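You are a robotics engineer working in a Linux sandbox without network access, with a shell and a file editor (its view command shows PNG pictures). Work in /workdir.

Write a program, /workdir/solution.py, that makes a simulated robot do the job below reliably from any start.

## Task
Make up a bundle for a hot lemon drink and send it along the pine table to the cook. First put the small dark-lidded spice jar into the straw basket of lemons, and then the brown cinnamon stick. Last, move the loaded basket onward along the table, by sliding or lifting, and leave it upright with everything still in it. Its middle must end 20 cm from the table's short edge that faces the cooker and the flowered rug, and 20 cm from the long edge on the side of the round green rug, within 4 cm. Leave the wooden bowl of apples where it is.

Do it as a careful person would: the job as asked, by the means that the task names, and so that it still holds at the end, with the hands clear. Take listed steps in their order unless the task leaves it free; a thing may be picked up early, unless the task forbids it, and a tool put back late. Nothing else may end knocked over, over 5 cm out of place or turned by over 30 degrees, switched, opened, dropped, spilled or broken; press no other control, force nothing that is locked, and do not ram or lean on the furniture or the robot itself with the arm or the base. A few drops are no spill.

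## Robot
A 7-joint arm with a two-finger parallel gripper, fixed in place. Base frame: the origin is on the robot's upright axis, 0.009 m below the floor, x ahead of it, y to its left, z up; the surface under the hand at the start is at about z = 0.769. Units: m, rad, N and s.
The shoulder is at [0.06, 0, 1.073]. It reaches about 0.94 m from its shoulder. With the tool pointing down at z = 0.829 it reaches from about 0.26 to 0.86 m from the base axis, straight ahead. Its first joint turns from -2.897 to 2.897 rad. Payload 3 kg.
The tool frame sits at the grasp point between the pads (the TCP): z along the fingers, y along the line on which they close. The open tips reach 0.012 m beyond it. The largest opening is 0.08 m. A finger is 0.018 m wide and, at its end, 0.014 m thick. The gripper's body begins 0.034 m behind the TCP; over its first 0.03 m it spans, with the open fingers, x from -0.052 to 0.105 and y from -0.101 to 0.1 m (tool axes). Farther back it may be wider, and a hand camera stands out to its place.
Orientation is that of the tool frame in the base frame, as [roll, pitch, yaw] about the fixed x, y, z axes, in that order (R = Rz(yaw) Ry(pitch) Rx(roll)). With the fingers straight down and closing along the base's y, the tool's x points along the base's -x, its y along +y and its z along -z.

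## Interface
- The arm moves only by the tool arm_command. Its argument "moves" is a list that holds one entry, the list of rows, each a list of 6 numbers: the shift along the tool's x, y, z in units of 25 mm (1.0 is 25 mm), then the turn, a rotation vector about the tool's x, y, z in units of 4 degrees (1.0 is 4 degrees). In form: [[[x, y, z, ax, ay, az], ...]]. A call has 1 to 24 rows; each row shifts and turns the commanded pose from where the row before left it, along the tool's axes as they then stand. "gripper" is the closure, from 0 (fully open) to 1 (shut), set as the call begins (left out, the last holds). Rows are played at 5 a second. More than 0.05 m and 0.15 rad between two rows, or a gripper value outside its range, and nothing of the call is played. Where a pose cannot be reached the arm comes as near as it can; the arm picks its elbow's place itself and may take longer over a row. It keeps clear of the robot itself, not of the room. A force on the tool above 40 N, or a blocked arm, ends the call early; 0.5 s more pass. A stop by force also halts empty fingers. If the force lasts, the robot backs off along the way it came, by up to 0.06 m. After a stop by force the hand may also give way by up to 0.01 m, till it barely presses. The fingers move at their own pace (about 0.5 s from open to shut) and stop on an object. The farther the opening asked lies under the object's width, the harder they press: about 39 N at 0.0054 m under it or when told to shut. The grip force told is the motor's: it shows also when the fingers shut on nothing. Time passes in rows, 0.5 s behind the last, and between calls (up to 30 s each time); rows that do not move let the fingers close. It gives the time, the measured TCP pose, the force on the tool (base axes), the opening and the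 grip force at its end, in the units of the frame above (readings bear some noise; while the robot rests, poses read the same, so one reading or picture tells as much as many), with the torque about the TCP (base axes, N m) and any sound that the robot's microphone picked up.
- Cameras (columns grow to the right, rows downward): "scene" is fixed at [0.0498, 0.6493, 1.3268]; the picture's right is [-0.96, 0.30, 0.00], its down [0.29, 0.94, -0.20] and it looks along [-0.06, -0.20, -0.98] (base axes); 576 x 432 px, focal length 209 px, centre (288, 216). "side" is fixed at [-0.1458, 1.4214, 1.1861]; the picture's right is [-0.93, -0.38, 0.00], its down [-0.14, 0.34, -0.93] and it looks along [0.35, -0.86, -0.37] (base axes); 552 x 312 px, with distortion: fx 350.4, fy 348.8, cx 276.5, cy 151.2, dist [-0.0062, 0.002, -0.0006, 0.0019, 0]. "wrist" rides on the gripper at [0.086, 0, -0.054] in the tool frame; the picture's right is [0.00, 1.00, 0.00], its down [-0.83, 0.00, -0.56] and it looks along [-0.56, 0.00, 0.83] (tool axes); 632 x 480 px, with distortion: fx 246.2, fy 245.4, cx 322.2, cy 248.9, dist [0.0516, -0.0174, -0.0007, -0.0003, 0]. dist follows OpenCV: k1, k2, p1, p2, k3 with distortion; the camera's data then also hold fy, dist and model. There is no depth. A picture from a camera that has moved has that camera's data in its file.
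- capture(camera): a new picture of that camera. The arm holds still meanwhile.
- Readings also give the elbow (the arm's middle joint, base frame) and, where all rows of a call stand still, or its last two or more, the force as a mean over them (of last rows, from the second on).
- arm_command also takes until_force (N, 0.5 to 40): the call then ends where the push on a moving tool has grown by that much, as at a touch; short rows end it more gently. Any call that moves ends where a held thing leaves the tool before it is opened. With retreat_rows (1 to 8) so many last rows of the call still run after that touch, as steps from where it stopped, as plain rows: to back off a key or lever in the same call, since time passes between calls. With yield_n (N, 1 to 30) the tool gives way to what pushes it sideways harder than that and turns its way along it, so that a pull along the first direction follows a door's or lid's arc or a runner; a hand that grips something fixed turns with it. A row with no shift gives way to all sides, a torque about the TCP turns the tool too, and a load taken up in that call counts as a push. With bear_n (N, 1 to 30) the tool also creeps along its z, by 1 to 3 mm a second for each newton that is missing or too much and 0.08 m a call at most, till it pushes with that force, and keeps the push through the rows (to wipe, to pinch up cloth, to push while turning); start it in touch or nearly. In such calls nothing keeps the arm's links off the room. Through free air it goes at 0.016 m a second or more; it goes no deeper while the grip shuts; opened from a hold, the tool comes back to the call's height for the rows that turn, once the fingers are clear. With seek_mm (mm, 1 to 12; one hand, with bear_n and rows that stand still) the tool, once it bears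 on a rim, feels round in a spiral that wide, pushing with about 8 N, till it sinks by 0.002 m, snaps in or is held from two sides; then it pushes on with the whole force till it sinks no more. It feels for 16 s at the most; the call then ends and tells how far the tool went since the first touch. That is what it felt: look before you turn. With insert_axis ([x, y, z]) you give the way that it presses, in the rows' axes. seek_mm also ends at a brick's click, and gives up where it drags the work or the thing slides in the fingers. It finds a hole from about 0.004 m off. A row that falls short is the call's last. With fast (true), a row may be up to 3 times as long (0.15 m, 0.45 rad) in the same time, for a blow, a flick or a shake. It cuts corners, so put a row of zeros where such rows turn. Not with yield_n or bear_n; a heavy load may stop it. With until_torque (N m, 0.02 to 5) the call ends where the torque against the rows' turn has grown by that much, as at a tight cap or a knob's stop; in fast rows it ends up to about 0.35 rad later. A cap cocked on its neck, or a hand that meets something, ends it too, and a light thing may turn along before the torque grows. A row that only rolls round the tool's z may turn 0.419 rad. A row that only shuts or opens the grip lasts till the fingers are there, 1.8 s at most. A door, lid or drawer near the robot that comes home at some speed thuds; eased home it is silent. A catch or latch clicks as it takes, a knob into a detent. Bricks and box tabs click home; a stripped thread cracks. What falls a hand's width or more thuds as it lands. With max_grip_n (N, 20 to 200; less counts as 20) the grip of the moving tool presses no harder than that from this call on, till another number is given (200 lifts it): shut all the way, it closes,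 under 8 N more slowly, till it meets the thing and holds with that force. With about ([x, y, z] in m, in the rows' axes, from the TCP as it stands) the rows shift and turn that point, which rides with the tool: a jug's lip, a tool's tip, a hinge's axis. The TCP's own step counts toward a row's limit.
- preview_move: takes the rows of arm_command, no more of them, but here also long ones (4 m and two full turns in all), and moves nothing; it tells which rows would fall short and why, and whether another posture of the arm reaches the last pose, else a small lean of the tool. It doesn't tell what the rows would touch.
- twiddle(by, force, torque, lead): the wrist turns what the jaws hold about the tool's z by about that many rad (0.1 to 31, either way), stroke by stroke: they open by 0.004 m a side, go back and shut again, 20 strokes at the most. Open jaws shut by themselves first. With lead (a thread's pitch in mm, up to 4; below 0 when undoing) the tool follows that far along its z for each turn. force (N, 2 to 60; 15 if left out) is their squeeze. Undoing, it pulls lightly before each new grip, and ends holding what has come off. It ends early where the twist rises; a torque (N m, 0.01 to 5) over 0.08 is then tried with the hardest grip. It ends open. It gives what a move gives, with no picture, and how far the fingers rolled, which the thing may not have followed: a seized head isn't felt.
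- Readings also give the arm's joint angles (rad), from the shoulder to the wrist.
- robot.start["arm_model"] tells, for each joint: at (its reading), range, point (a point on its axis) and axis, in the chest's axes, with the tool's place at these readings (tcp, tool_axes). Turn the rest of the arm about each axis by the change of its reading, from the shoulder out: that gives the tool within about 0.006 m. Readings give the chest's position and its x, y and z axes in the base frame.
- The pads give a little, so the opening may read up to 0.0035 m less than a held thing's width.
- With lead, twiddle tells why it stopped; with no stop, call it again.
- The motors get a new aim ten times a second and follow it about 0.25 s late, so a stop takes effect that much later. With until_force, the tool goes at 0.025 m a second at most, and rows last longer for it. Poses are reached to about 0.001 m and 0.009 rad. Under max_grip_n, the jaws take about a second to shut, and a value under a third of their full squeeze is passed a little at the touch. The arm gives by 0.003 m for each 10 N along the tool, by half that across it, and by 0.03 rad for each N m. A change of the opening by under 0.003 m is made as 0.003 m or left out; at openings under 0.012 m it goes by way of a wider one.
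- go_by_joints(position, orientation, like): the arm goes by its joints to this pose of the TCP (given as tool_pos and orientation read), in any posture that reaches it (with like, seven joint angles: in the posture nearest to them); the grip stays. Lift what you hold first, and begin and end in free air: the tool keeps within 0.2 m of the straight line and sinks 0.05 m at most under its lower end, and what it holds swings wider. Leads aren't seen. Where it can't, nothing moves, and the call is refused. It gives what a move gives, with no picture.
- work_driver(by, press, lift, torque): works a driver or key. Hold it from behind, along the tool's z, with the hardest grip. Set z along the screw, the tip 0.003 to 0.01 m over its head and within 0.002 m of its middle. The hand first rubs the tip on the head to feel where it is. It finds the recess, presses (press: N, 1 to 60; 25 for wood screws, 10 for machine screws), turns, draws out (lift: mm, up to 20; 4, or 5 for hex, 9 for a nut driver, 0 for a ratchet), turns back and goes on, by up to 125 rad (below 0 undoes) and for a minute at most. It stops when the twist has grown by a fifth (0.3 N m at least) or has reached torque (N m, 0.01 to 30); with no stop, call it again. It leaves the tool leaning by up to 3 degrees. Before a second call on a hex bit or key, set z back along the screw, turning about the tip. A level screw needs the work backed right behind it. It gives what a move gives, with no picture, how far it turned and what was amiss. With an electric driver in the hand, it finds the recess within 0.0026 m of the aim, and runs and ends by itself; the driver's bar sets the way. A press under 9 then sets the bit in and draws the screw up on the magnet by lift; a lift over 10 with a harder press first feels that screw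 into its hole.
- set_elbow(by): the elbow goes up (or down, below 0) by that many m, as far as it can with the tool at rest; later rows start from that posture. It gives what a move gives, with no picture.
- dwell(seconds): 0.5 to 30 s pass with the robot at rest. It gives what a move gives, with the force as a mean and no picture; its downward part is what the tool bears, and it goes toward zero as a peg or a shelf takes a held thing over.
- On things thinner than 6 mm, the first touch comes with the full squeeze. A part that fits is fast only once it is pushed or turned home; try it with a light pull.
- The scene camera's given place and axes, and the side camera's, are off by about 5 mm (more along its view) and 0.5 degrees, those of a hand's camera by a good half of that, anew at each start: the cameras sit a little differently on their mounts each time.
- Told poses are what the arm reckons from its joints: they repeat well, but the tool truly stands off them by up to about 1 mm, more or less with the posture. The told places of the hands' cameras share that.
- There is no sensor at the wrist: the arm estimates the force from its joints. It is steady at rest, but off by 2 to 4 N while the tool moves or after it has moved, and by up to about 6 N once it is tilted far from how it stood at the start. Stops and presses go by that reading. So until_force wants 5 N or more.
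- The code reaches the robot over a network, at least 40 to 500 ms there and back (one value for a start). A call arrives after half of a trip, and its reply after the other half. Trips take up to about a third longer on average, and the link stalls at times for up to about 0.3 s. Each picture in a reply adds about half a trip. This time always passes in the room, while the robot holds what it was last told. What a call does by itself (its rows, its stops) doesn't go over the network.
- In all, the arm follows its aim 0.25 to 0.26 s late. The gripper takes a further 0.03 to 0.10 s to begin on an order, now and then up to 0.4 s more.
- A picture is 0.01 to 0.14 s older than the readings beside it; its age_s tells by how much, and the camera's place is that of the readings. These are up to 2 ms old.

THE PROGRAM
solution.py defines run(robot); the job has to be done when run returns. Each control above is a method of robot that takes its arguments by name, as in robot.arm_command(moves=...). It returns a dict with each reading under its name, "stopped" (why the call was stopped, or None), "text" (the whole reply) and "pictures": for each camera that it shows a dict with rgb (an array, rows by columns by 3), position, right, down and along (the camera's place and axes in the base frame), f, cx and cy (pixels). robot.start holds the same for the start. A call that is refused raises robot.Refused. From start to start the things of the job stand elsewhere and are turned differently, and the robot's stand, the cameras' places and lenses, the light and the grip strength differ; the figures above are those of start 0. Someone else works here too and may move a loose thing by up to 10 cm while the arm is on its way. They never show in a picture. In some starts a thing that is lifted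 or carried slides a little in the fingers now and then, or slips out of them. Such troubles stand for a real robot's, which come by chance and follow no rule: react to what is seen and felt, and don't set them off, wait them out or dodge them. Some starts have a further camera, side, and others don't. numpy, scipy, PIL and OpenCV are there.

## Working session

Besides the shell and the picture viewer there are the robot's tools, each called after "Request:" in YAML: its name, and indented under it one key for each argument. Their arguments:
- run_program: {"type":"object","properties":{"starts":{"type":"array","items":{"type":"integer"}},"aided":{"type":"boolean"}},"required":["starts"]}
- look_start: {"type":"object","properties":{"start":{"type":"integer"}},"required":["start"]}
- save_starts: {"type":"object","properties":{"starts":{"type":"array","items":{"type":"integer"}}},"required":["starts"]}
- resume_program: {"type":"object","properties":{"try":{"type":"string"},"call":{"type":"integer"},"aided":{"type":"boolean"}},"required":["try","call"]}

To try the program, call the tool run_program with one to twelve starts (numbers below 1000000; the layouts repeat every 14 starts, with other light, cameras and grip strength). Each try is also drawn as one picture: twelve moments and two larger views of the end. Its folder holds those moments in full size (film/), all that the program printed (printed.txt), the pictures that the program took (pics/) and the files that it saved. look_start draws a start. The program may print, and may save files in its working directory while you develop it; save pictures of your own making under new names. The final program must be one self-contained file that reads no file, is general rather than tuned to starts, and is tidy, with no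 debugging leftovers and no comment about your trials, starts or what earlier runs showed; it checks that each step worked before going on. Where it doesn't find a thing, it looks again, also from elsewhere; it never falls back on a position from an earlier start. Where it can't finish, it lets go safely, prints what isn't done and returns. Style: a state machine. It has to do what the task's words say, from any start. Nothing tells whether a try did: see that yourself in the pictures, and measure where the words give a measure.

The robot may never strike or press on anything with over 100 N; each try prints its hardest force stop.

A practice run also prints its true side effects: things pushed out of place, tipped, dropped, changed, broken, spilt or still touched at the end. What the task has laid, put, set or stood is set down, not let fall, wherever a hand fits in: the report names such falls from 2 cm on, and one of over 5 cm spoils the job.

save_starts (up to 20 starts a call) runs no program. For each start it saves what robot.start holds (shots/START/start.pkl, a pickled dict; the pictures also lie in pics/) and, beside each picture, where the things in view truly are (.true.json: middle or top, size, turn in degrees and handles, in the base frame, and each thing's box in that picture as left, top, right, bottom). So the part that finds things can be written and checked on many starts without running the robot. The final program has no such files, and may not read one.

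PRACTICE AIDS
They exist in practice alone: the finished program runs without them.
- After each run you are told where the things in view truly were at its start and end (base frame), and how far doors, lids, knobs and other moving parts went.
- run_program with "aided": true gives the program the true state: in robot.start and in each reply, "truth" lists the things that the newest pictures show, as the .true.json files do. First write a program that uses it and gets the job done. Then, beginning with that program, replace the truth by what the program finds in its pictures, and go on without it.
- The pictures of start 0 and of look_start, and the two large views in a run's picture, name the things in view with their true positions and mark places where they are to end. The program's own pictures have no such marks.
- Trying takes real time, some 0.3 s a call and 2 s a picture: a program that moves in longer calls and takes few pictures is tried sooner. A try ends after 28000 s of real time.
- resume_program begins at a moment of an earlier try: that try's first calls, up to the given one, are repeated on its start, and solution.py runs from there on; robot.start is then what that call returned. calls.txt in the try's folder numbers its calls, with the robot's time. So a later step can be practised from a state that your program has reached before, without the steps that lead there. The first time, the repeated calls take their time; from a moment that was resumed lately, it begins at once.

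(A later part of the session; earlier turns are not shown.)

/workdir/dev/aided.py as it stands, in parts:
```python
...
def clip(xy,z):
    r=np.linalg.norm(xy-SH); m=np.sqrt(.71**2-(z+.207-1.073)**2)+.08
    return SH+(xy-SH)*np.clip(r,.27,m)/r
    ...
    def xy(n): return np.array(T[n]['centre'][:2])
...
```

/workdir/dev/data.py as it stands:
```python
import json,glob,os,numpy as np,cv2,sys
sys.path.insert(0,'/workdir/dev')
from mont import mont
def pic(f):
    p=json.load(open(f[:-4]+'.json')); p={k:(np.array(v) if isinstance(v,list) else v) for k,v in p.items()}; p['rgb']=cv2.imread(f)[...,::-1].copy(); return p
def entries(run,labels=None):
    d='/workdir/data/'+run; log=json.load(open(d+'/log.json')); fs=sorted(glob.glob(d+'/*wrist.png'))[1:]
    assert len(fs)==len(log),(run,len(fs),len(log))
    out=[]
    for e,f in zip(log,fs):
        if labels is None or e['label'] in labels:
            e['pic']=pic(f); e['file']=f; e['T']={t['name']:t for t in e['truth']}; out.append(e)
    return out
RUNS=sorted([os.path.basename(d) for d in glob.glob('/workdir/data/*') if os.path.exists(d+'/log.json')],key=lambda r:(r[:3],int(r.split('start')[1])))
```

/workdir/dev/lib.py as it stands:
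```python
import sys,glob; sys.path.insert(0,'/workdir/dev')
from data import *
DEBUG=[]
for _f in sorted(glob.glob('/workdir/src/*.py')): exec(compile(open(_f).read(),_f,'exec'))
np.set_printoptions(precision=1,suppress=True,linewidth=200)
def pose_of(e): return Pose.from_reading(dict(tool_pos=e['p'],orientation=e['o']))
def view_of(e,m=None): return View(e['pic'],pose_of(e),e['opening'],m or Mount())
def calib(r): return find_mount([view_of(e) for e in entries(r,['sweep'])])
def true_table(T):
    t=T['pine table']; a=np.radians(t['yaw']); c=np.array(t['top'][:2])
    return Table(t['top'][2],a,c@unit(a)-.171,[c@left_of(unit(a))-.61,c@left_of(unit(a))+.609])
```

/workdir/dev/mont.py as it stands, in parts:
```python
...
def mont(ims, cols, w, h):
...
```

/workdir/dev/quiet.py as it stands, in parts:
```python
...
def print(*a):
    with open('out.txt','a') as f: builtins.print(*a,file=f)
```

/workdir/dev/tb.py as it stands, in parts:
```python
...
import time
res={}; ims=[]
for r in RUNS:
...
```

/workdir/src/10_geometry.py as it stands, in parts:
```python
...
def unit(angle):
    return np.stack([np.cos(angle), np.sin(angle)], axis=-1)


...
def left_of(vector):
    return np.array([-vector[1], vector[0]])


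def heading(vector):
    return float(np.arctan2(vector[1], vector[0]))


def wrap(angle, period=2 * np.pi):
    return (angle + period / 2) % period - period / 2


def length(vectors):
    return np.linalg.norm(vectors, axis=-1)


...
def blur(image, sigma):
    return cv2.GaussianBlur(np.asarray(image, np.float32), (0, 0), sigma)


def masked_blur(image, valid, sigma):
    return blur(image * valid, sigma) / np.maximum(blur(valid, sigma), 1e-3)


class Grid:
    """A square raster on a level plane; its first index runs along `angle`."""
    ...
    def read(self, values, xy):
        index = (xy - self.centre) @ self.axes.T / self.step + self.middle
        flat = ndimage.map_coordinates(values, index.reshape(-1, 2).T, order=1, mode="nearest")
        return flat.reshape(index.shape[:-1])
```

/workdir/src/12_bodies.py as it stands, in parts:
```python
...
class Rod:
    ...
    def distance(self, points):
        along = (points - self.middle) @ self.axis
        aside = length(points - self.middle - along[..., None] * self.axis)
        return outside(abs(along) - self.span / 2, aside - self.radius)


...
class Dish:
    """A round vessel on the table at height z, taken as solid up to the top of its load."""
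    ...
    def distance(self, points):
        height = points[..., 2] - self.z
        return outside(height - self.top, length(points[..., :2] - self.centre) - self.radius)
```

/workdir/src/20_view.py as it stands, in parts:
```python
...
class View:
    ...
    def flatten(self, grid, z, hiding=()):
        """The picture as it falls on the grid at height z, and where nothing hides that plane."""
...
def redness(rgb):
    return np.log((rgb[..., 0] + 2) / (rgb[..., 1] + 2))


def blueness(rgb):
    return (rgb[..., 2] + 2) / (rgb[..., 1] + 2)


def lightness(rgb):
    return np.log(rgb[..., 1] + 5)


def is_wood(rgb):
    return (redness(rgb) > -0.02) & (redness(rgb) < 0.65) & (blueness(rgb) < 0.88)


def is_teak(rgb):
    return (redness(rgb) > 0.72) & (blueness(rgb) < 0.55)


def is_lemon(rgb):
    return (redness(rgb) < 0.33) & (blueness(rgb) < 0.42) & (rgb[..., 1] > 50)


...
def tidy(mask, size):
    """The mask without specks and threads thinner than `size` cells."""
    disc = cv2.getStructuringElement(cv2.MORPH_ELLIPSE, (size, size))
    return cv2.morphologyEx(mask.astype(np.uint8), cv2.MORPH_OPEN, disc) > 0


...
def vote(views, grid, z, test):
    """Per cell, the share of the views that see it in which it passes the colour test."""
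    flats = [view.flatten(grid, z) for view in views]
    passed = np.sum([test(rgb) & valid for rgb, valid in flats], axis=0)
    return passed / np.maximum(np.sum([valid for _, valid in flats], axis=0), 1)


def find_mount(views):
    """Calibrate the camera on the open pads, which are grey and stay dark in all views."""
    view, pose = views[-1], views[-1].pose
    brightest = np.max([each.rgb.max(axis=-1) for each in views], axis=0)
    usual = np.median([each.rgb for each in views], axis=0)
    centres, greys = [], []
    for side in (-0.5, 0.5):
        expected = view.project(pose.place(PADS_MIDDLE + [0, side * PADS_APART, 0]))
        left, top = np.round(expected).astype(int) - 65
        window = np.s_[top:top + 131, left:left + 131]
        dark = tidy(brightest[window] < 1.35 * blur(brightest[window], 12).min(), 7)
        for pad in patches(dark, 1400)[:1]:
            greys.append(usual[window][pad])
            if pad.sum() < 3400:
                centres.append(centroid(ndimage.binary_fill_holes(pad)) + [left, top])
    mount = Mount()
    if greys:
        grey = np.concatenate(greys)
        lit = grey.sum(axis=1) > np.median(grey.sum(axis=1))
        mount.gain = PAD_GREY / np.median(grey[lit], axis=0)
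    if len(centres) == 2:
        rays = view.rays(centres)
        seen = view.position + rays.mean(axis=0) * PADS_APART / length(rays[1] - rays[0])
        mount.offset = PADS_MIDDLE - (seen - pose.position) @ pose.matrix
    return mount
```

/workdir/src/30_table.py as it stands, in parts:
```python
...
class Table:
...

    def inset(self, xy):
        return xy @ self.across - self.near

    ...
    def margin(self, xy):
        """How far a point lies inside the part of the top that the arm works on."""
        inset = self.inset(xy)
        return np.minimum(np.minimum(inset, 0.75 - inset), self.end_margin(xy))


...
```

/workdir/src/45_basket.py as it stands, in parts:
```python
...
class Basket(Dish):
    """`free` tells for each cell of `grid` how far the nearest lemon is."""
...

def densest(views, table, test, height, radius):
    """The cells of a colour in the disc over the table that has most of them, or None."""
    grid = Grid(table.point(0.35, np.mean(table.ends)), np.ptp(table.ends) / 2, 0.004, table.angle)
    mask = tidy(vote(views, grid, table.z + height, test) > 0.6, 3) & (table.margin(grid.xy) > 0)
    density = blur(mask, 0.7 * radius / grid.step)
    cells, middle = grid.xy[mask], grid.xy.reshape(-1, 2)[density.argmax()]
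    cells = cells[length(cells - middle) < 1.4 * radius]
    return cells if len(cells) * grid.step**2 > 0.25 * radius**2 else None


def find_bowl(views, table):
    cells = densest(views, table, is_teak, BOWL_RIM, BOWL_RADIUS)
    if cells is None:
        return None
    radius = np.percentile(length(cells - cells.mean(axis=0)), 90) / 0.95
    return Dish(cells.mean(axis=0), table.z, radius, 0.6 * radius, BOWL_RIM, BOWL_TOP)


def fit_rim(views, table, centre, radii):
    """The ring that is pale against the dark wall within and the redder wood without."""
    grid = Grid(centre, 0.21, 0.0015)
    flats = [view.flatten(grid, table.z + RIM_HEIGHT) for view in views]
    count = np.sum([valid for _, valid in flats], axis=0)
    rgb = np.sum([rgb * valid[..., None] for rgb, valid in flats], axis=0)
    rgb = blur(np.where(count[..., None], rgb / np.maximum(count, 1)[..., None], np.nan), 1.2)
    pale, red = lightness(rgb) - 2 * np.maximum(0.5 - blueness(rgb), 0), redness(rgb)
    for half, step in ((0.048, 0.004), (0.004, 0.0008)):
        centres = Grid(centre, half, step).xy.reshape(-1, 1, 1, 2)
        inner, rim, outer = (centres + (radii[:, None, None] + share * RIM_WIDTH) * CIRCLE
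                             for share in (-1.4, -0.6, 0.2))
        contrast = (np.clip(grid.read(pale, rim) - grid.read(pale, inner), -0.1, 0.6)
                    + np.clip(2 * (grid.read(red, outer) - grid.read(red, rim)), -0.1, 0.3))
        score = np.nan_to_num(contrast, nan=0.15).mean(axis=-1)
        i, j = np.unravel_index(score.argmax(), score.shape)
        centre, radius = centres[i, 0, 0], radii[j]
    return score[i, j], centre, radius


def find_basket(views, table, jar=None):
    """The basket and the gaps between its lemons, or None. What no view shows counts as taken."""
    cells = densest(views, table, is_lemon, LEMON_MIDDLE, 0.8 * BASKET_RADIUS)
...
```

View /workdir/tmp/a.png

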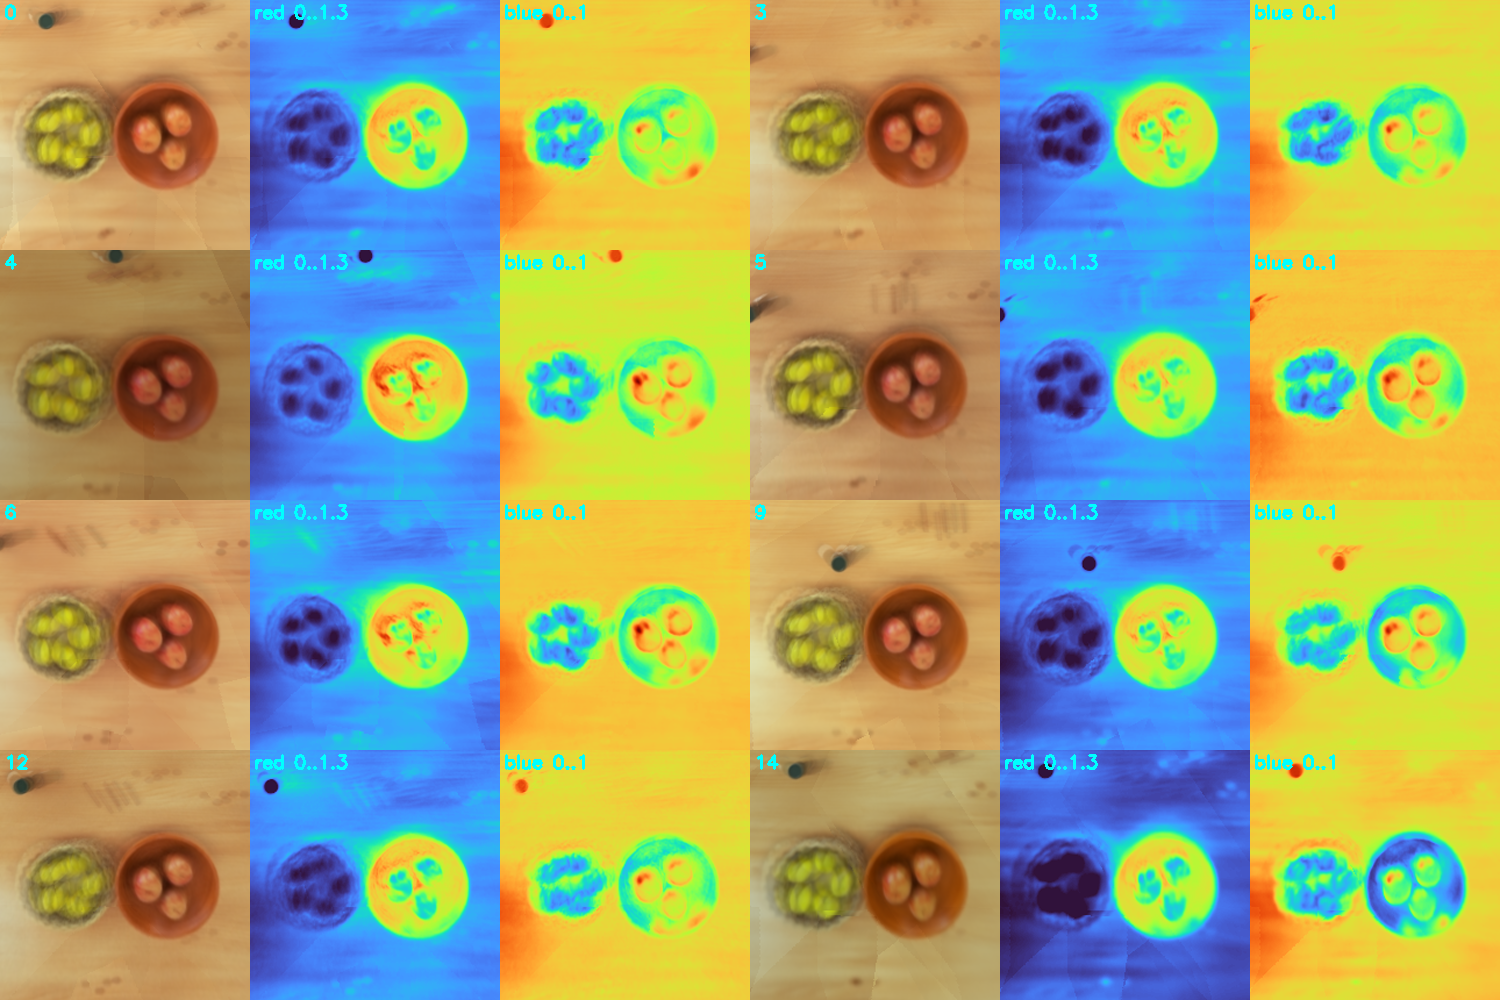

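```bash
cd /workdir && python - <<'E'
s=open('src/20_view.py').read()
s=s.replace("(redness(rgb) > 0.72) & (blueness(rgb) < 0.55)","redness(rgb) > 0.56").replace("(redness(rgb) > -0.02) & (redness(rgb) < 0.65)","(redness(rgb) > -0.08) & (redness(rgb) < 0.6)")
s=s.replace('''def find_mount''','''def overlay(views, grid, z):
    """The mean of the views on the grid at height z; nan where none shows it."""
    flats = [view.flatten(grid, z) for view in views]
    count = np.sum([valid for _, valid in flats], axis=0)[..., None]
    total = np.sum([rgb * valid[..., None] for rgb, valid in flats], axis=0)
    return np.where(count > 0, total / np.maximum(count, 1), np.nan)


def find_mount''')
open('src/20_view.py','w').write(s)
s=open('src/45_basket.py').read()
s=s[:s.index('def densest')]+'''def densest(views, table, test, height, radius):
    """The middle of the disc over the table that has most of a colour, or None."""
    grid = table.grid(0.004)
    mask = tidy(vote(views, grid, table.z + height, test) > 0.6, 3) & (table.margin(grid.xy) > 0.04)
    disc = length(Grid([0, 0], radius, grid.step).xy) < radius
    density = blur(cv2.filter2D(mask.astype(np.float32), -1, disc / disc.sum()), 3)
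    return grid.xy.reshape(-1, 2)[density.argmax()] if density.max() > 0.12 else None


def fit_ring(grid, radius, steps):
    """The circle of about this radius near the grid's middle that shows the given steps best.

    A step is a map, the offsets from the circle where it is high and low, and its usual size.
    Returns a score up to 1, the centre and the radius.
    """
    centre, radii = grid.centre, radius * np.arange(0.88, 1.12, 0.01)
    for half, pitch in ((0.048, 0.004), (0.004, 0.0008)):
        centres = Grid(centre, half, pitch).xy.reshape(-1, 1, 1, 2)
        score = 0.0
        for values, offsets, size in steps:
            high, low = (grid.read(values, centres + (radii[:, None, None] + offset) * CIRCLE)
                         for offset in offsets)
            score += np.nan_to_num(np.clip(high - low, -size / 4, size), nan=size / 6).mean(axis=-1)
        i, j = np.unravel_index(score.argmax(), score.shape)
        centre = centres[i, 0, 0]
    return score[i, j] / sum(size for _, _, size in steps), centre, radii[j]


def find_bowl(views, table):
    middle = densest(views, table, is_teak, BOWL_RIM, BOWL_RADIUS)
    if middle is None:
        return None
    grid = Grid(middle, 0.22, 0.002)
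    red = redness(blur(overlay(views, grid, table.z + BOWL_RIM), 1.2))
    score, centre, radius = fit_ring(grid, BOWL_RADIUS, [(red, (-0.004, 0.004), 0.5)])
    DEBUG.append(score)
    return Dish(centre, table.z, radius, 0.7 * radius, BOWL_RIM, BOWL_TOP) if score > 0.25 else None


def find_basket(views, table, jar=None):
    """The basket and the gaps between its lemons, or None. What no view shows counts as taken."""
    middle = densest(views, table, is_lemon, LEMON_MIDDLE, 0.85 * BASKET_RADIUS)
    if middle is None:
        return None

    # The rim is paler than the wall within it and less red than the wood around it.
    grid = Grid(middle, 0.21, 0.0015)
    rgb = blur(overlay(views, grid, table.z + RIM_HEIGHT), 1.2)
    pale = lightness(rgb) - 2 * np.maximum(0.5 - blueness(rgb), 0)
    score, centre, radius = fit_ring(grid, BASKET_RADIUS, [
        (pale, (-0.0025, -0.0135), 0.6), (2 * redness(rgb), (0.009, -0.0025), 0.3)])
    DEBUG.append(score)
    if score < 0.3:
        return None

    grid = Grid(centre, radius + 0.01, 0.001)
    taken = length(grid.xy - centre) < radius - RIM_WIDTH
    for view in views:
        rgb, valid = view.flatten(grid, table.z + LEMON_MIDDLE, [jar] if jar else [])
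        taken &= ~tidy(~tidy(is_lemon(rgb) | ~valid, 5), 11)
    free = ndimage.distance_transform_edt(~taken) - ndimage.distance_transform_edt(taken)
    return Basket(centre, table.z, radius, 0.82 * radius, RIM_HEIGHT, LEMON_TOP,
                  grid, free * grid.step)


'''
open('src/45_basket.py','w').write(s)
s=open('src/30_table.py').read()
s=s.replace('''    def inset(self, xy):''','''    def grid(self, step):
        return Grid(self.point(0.35, np.mean(self.ends)), np.ptp(self.ends) / 2, step, self.angle)

    def inset(self, xy):''')
open('src/30_table.py','w').write(s)
E
cat > src/50_stick.py <<'E'
# ------------------------------------------------------------------ the stick


def best_ridge(values, valid, grid):
    """The narrow bar that stands out most all along a stick's length: score, middle, angle."""
    ground = masked_blur(values, valid, 0.015 / grid.step)
    ground = masked_blur(np.minimum(values, ground), valid, 0.015 / grid.step)
    values = blur(np.where(valid, values, ground), 0.002 / grid.step)
    best = (0.0, grid.centre, 0.0)

    def shifted(image, by):
        return np.roll(image, np.round(grid.axes @ by / grid.step).astype(int), axis=(0, 1))

    for way in CIRCLE[:len(CIRCLE) // 2]:
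        aside = 0.014 * left_of(way)
        ridge = (values - np.maximum(shifted(values, aside), shifted(values, -aside))) * valid
        samples = [shifted(ridge, along * way) for along in np.linspace(-0.026, 0.026, 7)]
        score = 0.7 * np.min(samples, axis=0) + 0.3 * np.mean(samples, axis=0)
        if score.max() > best[0]:
            best = (score.max(), grid.xy.reshape(-1, 2)[score.argmax()], heading(way))
    return best


def fit_stick(view, middle, angle, z):
    """The level stick near a rough middle and angle, from the edges of its sides and ends."""
    grid = Grid(middle, 0.075, 0.0005, angle)
    rgb, valid = view.flatten(grid, z)
    colour = np.dstack([lightness(rgb), 2 * redness(rgb), 2 * blueness(rgb)])
    sides = length(ndimage.gaussian_filter(colour, (4, 1, 0), order=(0, 1, 0))) * valid
    lines = [(middle + aside * grid.axes[1], unit(angle + turn), radius)
             for aside in np.arange(-0.005, 0.0051, 0.0005) for turn in np.arange(-0.18, 0.19, 0.015)
             for radius in (0.0055, 0.0063, 0.0071)]
    run = np.linspace(-0.028, 0.028, 24)[:, None]
    edges = np.array([[point + run * way + side * radius * left_of(way) for side in (-1, 1)]
                      for point, way, radius in lines])
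    middle, way, _ = lines[np.sqrt(grid.read(sides, edges)).sum(axis=(1, 2)).argmax()]

    # Along the axis, the ends are where the colour leaves the stick's own.
    run = np.arange(-0.07, 0.07, grid.step)
    band = middle + run[:, None] * way + np.linspace(-0.003, 0.003, 7)[:, None, None] * left_of(way)
    profile = np.stack([grid.read(colour[..., i], band) for i in range(3)], axis=-1)
    unlike = length(profile - np.median(profile[:, abs(run) < 0.025], axis=1, keepdims=True))
    rise = ndimage.gaussian_filter1d(np.minimum(unlike.mean(axis=0), 1), 2, order=1)
    spans = run - run[:, None]
    fitting = (spans > STICK_LENGTHS[0]) & (spans < STICK_LENGTHS[1])
    first, last = np.unravel_index(np.where(fitting, rise - rise[:, None], -1).argmax(), spans.shape)
    middle = middle + (run[first] + run[last]) / 2 * way
    return Rod(at(middle, z), at(way, 0), spans[first, last], STICK_RADIUS)


def find_stick(view, table, hiding, around=None):
    """The stick on the table, anywhere or around a point, or None."""
    z = table.z + STICK_RADIUS
    grid = table.grid(0.002) if around is None else Grid(around, 0.16, 0.0015)
    rgb, valid = view.flatten(grid, z, hiding)
    valid &= table.margin(grid.xy) > 0.004
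    score, middle, angle = best_ridge(redness(rgb) - 0.5 * lightness(rgb), valid, grid)
    DEBUG.append(score)
    return fit_stick(view, middle, angle, z) if score > 0.2 else None


E
python dev/tb.py basket,basket_jarheld,basket_stickheld,basket_stickhover,spread_hover,rim_hover,basket_moved basket_jarheld | cut -c1-250
cat > dev/ts.py <<'E'
from lib import *
import time
res={}
for r in RUNS:
    m=calib(r); s=r[9:].rjust(2)
    for e in entries(r,sys.argv[1].split(',')):
        tt=true_table(e['T']); tt.near-=.004; v=view_of(e,m); T=e['T']; t=T.get('cinnamon quill'); seen=any(x['name']=='cinnamon quill' for x in e['seen'])
        hid=[Dish(tt.point(.397,tt.ends[1]-.511),tt.z,.137,.096,BOWL_RIM,BOWL_TOP)]
        if 'straw basket' in T: b=T['straw basket']; hid+=[Dish(np.array(b['centre'][:2]),tt.z,np.mean(b['size'][:2])/2+.004,.1,RIM_HEIGHT,LEMON_TOP)]
        t0=time.time(); k=find_stick(v,tt,hid,t['centre'] if 'stick' in e['label'] else None); dt=time.time()-t0
        if k is None: s+=' | None%s %.2f'%('!'*seen,DEBUG[-1]); continue
        a=np.radians(t['yaw']+90); a=v.pose.yaw+wrap(a-v.pose.yaw,np.pi); d=k.middle[:2]-t['centre'][:2]
        d=np.array([d@unit(a)*1e3,d@left_of(unit(a))*1e3,np.degrees(wrap(heading(k.axis)-a,np.pi)),(k.span-max(t['size']))*1e3])
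        s+=' | %s %.2f'%(d.round().astype(int),DEBUG[-1]); res.setdefault(e['label'],[]).append(d)
    print(s,'%.1fs'%dt)
for k,v in res.items(): print(k,np.median(v,0),np.std(v,0))
E
python dev/ts.py survey,basket,stick,stick_hover,stick_low
```

```text
 0 bowl [-0.8 -2. ] -6.0 far [ 1.2 -4. ] 0.72 | [ 0 -4  1] 0.77 [ 0 -2  3] 0.59 [ 1 -3  1] 0.76 [ 5 -1  0] 0.51 basket_stickheld:None 0.51 [ 1 -2  2] 0.61 [-4 -1  2] 0.41 [ 0 -2  2] 0.86 [3 4 3] 0.42 [1 0 2] 0.84
 8 bowl [-2.3  2. ] -6.0 far [-3.8  2.9] 0.71 | [ 2 -4 -2] 0.82 [ 9  0 -2] 0.61 [ 3 -5 -2] 0.82 [ 1 -5 -2] 0.59 [ 3 -5 -2] 0.81 [ 9  0 -2] 0.61 [ 2 -7 -2] 0.46 [ 2 -1 -1] 0.91 [ 4 -4 -2] 0.45 [ 4  1 -1] 0.86
 1 bowl [ 4.9 -2.8] -6.0 far [ 3.6 -5.2] 0.77 | [ 1 -4 -1] 0.82 [ 3 -2  1] 0.61 [-1 -5  0] 0.84 [ 6 -3  0] 0.56 [-1 -6  0] 0.76 [ 4 -2  1] 0.64 [ 1 -4 -2] 0.47 [ 0 -2  0] 0.91 [ 0 -2  0] 0.48 [1 0 0] 0.88
 2 bowl [-4.7 -1.4] -6.0 far [-3.1 -4.9] 0.78 | [4 0 0] 0.87 [5 0 1] 0.62 [4 0 1] 0.88 [ 2  0 -2] 0.77 [ 4 -1  0] 0.81 [1 2 1] 0.76 [3 1 1] 0.60 [ 3 -1  0] 0.87 [2 1 1] 0.60 [4 0 0] 0.89
 3 bowl [-3.6 -3.9] -6.0 far [-3.2 -8. ] 0.75 | [ 4 -2 -1] 0.83 [6 0 0] 0.60 [ 4 -2  0] 0.81 [ 4 -2  0] 0.58 [ 4 -2 -1] 0.80 [5 0 0] 0.59 [ 3 -2 -1] 0.44 [ 4 -2  0] 0.90 [ 2 -2  0] 0.45 [5 0 0] 0.91
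 4 bowl [ 1.1 -2.3] -3.3 far [ 3.8 -2.2] 0.71 | [-2 -4  3] 0.74 [-1 -1  4] 0.59 [-1 -2  3] 0.74 [ 4 -3  1] 0.51 [-1 -4  3] 0.70 [-1 -1  4] 0.58 [-3  1  4] 0.42 [ 0 -1  1] 0.85 [-4  1  3] 0.44 [1 1 3] 0.83
 5 bowl [-3.7 -3. ] -7.4 far [-4.5 -4.8] 0.70 | [ 1 -3  1] 0.72 [2 0 3] 0.59 [ 2 -1  1] 0.73 [7 0 0] 0.50 [ 1 -1  1] 0.67 [2 0 1] 0.61 [2 2 3] 0.39 [ 0 -1  0] 0.82 [1 3 3] 0.40 [4 2 0] 0.74
 6 bowl [-3.9  1.7] -6.0 far [-4.  -2.3] 0.81 | [ 1 -4  0] 0.83 [ 5 -1  0] 0.61 [ 2 -3  0] 0.82 [ 4 -3  0] 0.57 [ 7 -1 -1] 0.77 [ 2 -4  0] 0.62 [ 4 -1  0] 0.49 [ 1 -2 -1] 0.90 [ 4 -1  0] 0.51 [5 0 0] 0.89
 7 bowl [ 1.6 -2.8] -7.4 far [ 4.  -5.8] 0.71 | [ 0 -4 -1] 0.76 [ 2 -2  2] 0.59 [ 0 -5  1] 0.76 [ 4 -4  1] 0.51 [ 0 -9  1] 0.73 [ 2 -3  3] 0.63 [ 3 -1  2] 0.43 [-1 -2  1] 0.89 [1 1 2] 0.41 [-2 -5  7] 0.74
 9 bowl [-4.2 -3.9] -3.3 far [-1.3 -3.1] 0.77 | [ 0 -3  1] 0.82 [-2  0  3] 0.60 [ 0 -3  1] 0.81 [ 2 -2  1] 0.55 [ 1 -3  1] 0.74 [ 2 -2  1] 0.59 [0 2 4] 0.43 [-1 -3  1] 0.84 [4 7 5] 0.45 [-1  0  1] 0.80
10 bowl [ -3.1 -10.3] -3.3 far [ 0.2 -8.2] 0.78 | [ 2 -4 -1] 0.78 [4 1 2] 0.60 [ 3 -3 -1] 0.80 [ 7 -3 -1] 0.53 [ 3 -3 -1] 0.73 [ 6 -1  1] 0.62 [ 10 -10 -12] 0.40 [ 2 -1  1] 0.86 [5 2 2] 0.43 [2 2 1] 0.84
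12 bowl [-3.5  2.8] -6.0 far [-7.  -2.1] 0.82 | [ 0 -2 -1] 0.86 [ 4 -1  0] 0.62 [ 4  0 -1] 0.87 [ 3  0 -1] 0.62 [ 6  0 -2] 0.80 [ 6 -2 -1] 0.65 [ 4 -2  1] 0.45 [ 1  1 -1] 0.95 [2 0 0] 0.44 [ 4  1 -1] 0.96
13 bowl [ 0. -2.] -6.0 far [-2.7 -5.8] 0.74 | [ 2 -3  0] 0.82 [ 3 -1  1] 0.60 [ 1 -3  0] 0.84 [ 6 -1  0] 0.58 [ 2 -3  0] 0.80 [ 4 -1  0] 0.60 [ 1  0 -1] 0.50 [ 1 -1  0] 0.92 [ 1 -3  1] 0.46 [3 1 0] 0.90
14 bowl [ 0.4 -3.2] -7.4 far [ 3.1 -6.8] 0.61 | [ 1 -4  1] 0.71 [ 1 -2  2] 0.57 [ 1 -5  1] 0.72 [ 7 -3  1] 0.50 basket_stickheld:None 0.50 [ 2 -2  2] 0.60 [-3 -2  1] 0.39 [ 2 -3  1] 0.78 [-3 -2  1] 0.42 [1 1 2] 0.74
basket [ 1.3 -3.3  0.1] [1.7 1.4 1.2]
spread_hover [ 2.6 -1.2  1.5] [2.8 0.9 1.5]
basket_jarheld [ 4.3 -2.5  0. ] [2.  1.5 1. ]
basket_stickhover [ 2.4 -1.6  1. ] [2.5 1.4 1.5]
rim_hover [ 1.8 -0.9  0.9] [3.  3.2 3.1]
basket_moved [ 1.4 -0.5  0.1] [1.9 1.6 1.5]
basket_stickheld [ 2.9 -2.9 -0.3] [2.4 2.5 1.4]
0.21805524826049805
 0 | [-294  370   70    5] 0.47 | [ 782 -212   71   11] 0.62 | [-149  742   64    9] 0.49 | [957 322  71   4] 0.27 | [957 321  70   2] 0.31 | [-1  1  0  2] 0.44 | [-2 -2  0  9] 0.52 | [ 0 -2  0 14] 0.50 0.1s
 8 | [-2 -2  0  8] 0.53 | [ 0 -2  0  2] 0.41 | [ 2 -4  1  3] 0.41 | None! 0.14 | None! 0.12 | [ 1 -5  0  1] 0.43 | [ 2 -3  0  1] 0.54 | [ 4 -2  0  4] 0.62 0.1s
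 1 | [390 521   2  -7] 0.45 | [151 502   4  -8] 0.42 | [599 523   9   4] 0.29 | [436 -27  35   3] 0.26 | [441 -25  35   8] 0.26 | [189  -6 -89  10] 0.25 | [181  -6 -86  10] 0.24 | [ 19   1  -8 -10] 0.37 0.1s
 2 | [ 0  8 -1  0] 0.48 | [-1  5 -1  1] 0.43 | [906 432 -20   9] 0.50 | None! 0.10 | None! 0.11 | [1 3 0 3] 0.39 | [-2  1  0 10] 0.34 | None! 0.12 0.0s
 3 | [-2  2  0 -1] 0.56 | [-2  0  0  1] 0.50 | [777 426  -3   3] 0.57 | None! 0.14 | None! 0.15 | [0 0 0 1] 0.55 | [-1  0  0  5] 0.56 | [-1  0 -1 10] 0.50 0.1s
 4 | [1 1 0 8] 0.47 | [-453  532   71  -11] 0.40 | [-351  806   77    7] 0.50 | None! 0.16 | None! 0.15 | [0 1 1 2] 0.55 | [3 0 1 2] 0.58 | [7 0 0 6] 0.52 0.1s
 5 | [-3  1  0  3] 0.40 | [-150 -650   -4   -2] 0.44 | [-2 -4 -1  2] 0.38 | [ 458 -674   -4    1] 0.22 | [ 443 -671  -11  -14] 0.20 | [-1  0 -1  2] 0.43 | [-2  0 -1  7] 0.44 | [-1  1 -4  6] 0.47 0.1s
 6 | [-1  5  1  2] 0.38 | [-311 -320  -39  -12] 0.39 | [914 191 -50 -14] 0.38 | None! 0.13 | None! 0.14 | [0 1 0 2] 0.36 | [0 0 0 7] 0.38 | [5 0 0 3] 0.34 0.1s
 7 | [ 52 480  15  -6] 0.61 | [ 115 -748   15    9] 0.46 | [-1 -8  0  0] 0.48 | [ 686 -587   15    9] 0.27 | [ 690 -591   15    8] 0.32 | [-1 -2 -1  2] 0.57 | [-2  0  0  8] 0.58 | [-1  0  0 14] 0.48 0.1s
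 9 | [ 0 -1  0  3] 0.49 | [213 376  -8 -12] 0.47 | [-3 -2 -3  2] 0.50 | [ 404 -198   21    2] 0.24 | [ 407 -198   22   -1] 0.22 | [ 1 -1 -1  2] 0.44 | [ 0 -1 -1  8] 0.46 | [ 7 -1  0  4] 0.51 0.1s
10 | [ 604 -245  -88   -2] 0.50 | [-2  3  1  0] 0.47 | [-6  2 -1  5] 0.43 | None! 0.12 | None! 0.10 | [-1  2  0  1] 0.57 | [-2  1  0  5] 0.62 | [-2  2  0 10] 0.55 0.1s
12 | [-1  6 -1 -1] 0.57 | [ 0  3 -1  3] 0.52 | [ 1  1 -1  7] 0.56 | None! 0.17 | None! 0.14 | [ 1  2 -1  2] 0.52 | [ 0  1 -1  8] 0.56 | [2 1 0 5] 0.52 0.1s
13 | [-2  2 -1  3] 0.53 | [222 800   6  -8] 0.46 | [405 817  22 -12] 0.37 | [280 256  38   7] 0.27 | [271 249  33 -13] 0.24 | [ 0 -2 -1  2] 0.40 | [-1  0 -1 10] 0.41 | [ 7 -1  0  3] 0.39 0.1s
14 | [-282  391   69    6] 0.49 | [-330  227   73    5] 0.47 | [10 -4 -1  4] 0.40 | [290 384 -76   1] 0.25 | [294 376 -77   5] 0.23 | [-1  1 -1  1] 0.50 | [-1  0  0  7] 0.57 | [-1  0  0 13] 0.60 0.1s
survey [-0.6  3.2  0.   2. ] [325.4 346.6  32.9   6.5]
basket [438.3 -26.1  21.4   2.3] [224.6 398.2  42.9   6.8]
stick [ 0.1  0.1 -0.5  1.8] [48.6  2.6 22.9  2.1]
stick_hover [-0.9 -0.2 -0.2  7.3] [46.7  1.9 22.1  2.6]
stick_low [2.1 0.  0.  5.5] [5.6 1.1 2.3 6.1]
```

```bash
cd /workdir && python - <<'E'
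s=open('dev/ts.py').read()
s=s.replace("res={}","res={}; ims=[]").replace("        s+=' | %s %.2f'","""        if np.hypot(*d[:2])>15:
            g=Grid(k.middle,.1,.001,tt.angle); rgb,ok=v.flatten(g,tt.z+.006,hid); ok&=tt.margin(g.xy)>.004; im=np.clip(rgb,0,255).astype(np.uint8); im[ok&~ndimage.binary_erosion(ok)]=[0,255,255]; im[abs(k.distance(at(g.xy,k.middle[2])))<.0005]=[0,0,255]; ims.append((r[9:]+' %.2f'%DEBUG[-1],im))
        s+=' | %s %.2f'""")+"if ims: cv2.imwrite('tmp/a.png',mont(ims[:40],8,200,200)[...,::-1])\n"
open('dev/ts.py','w').write(s)
E
python dev/ts.py survey,basket,stick,stick_hover,stick_low > /dev/null
```

```text
(no output)
```

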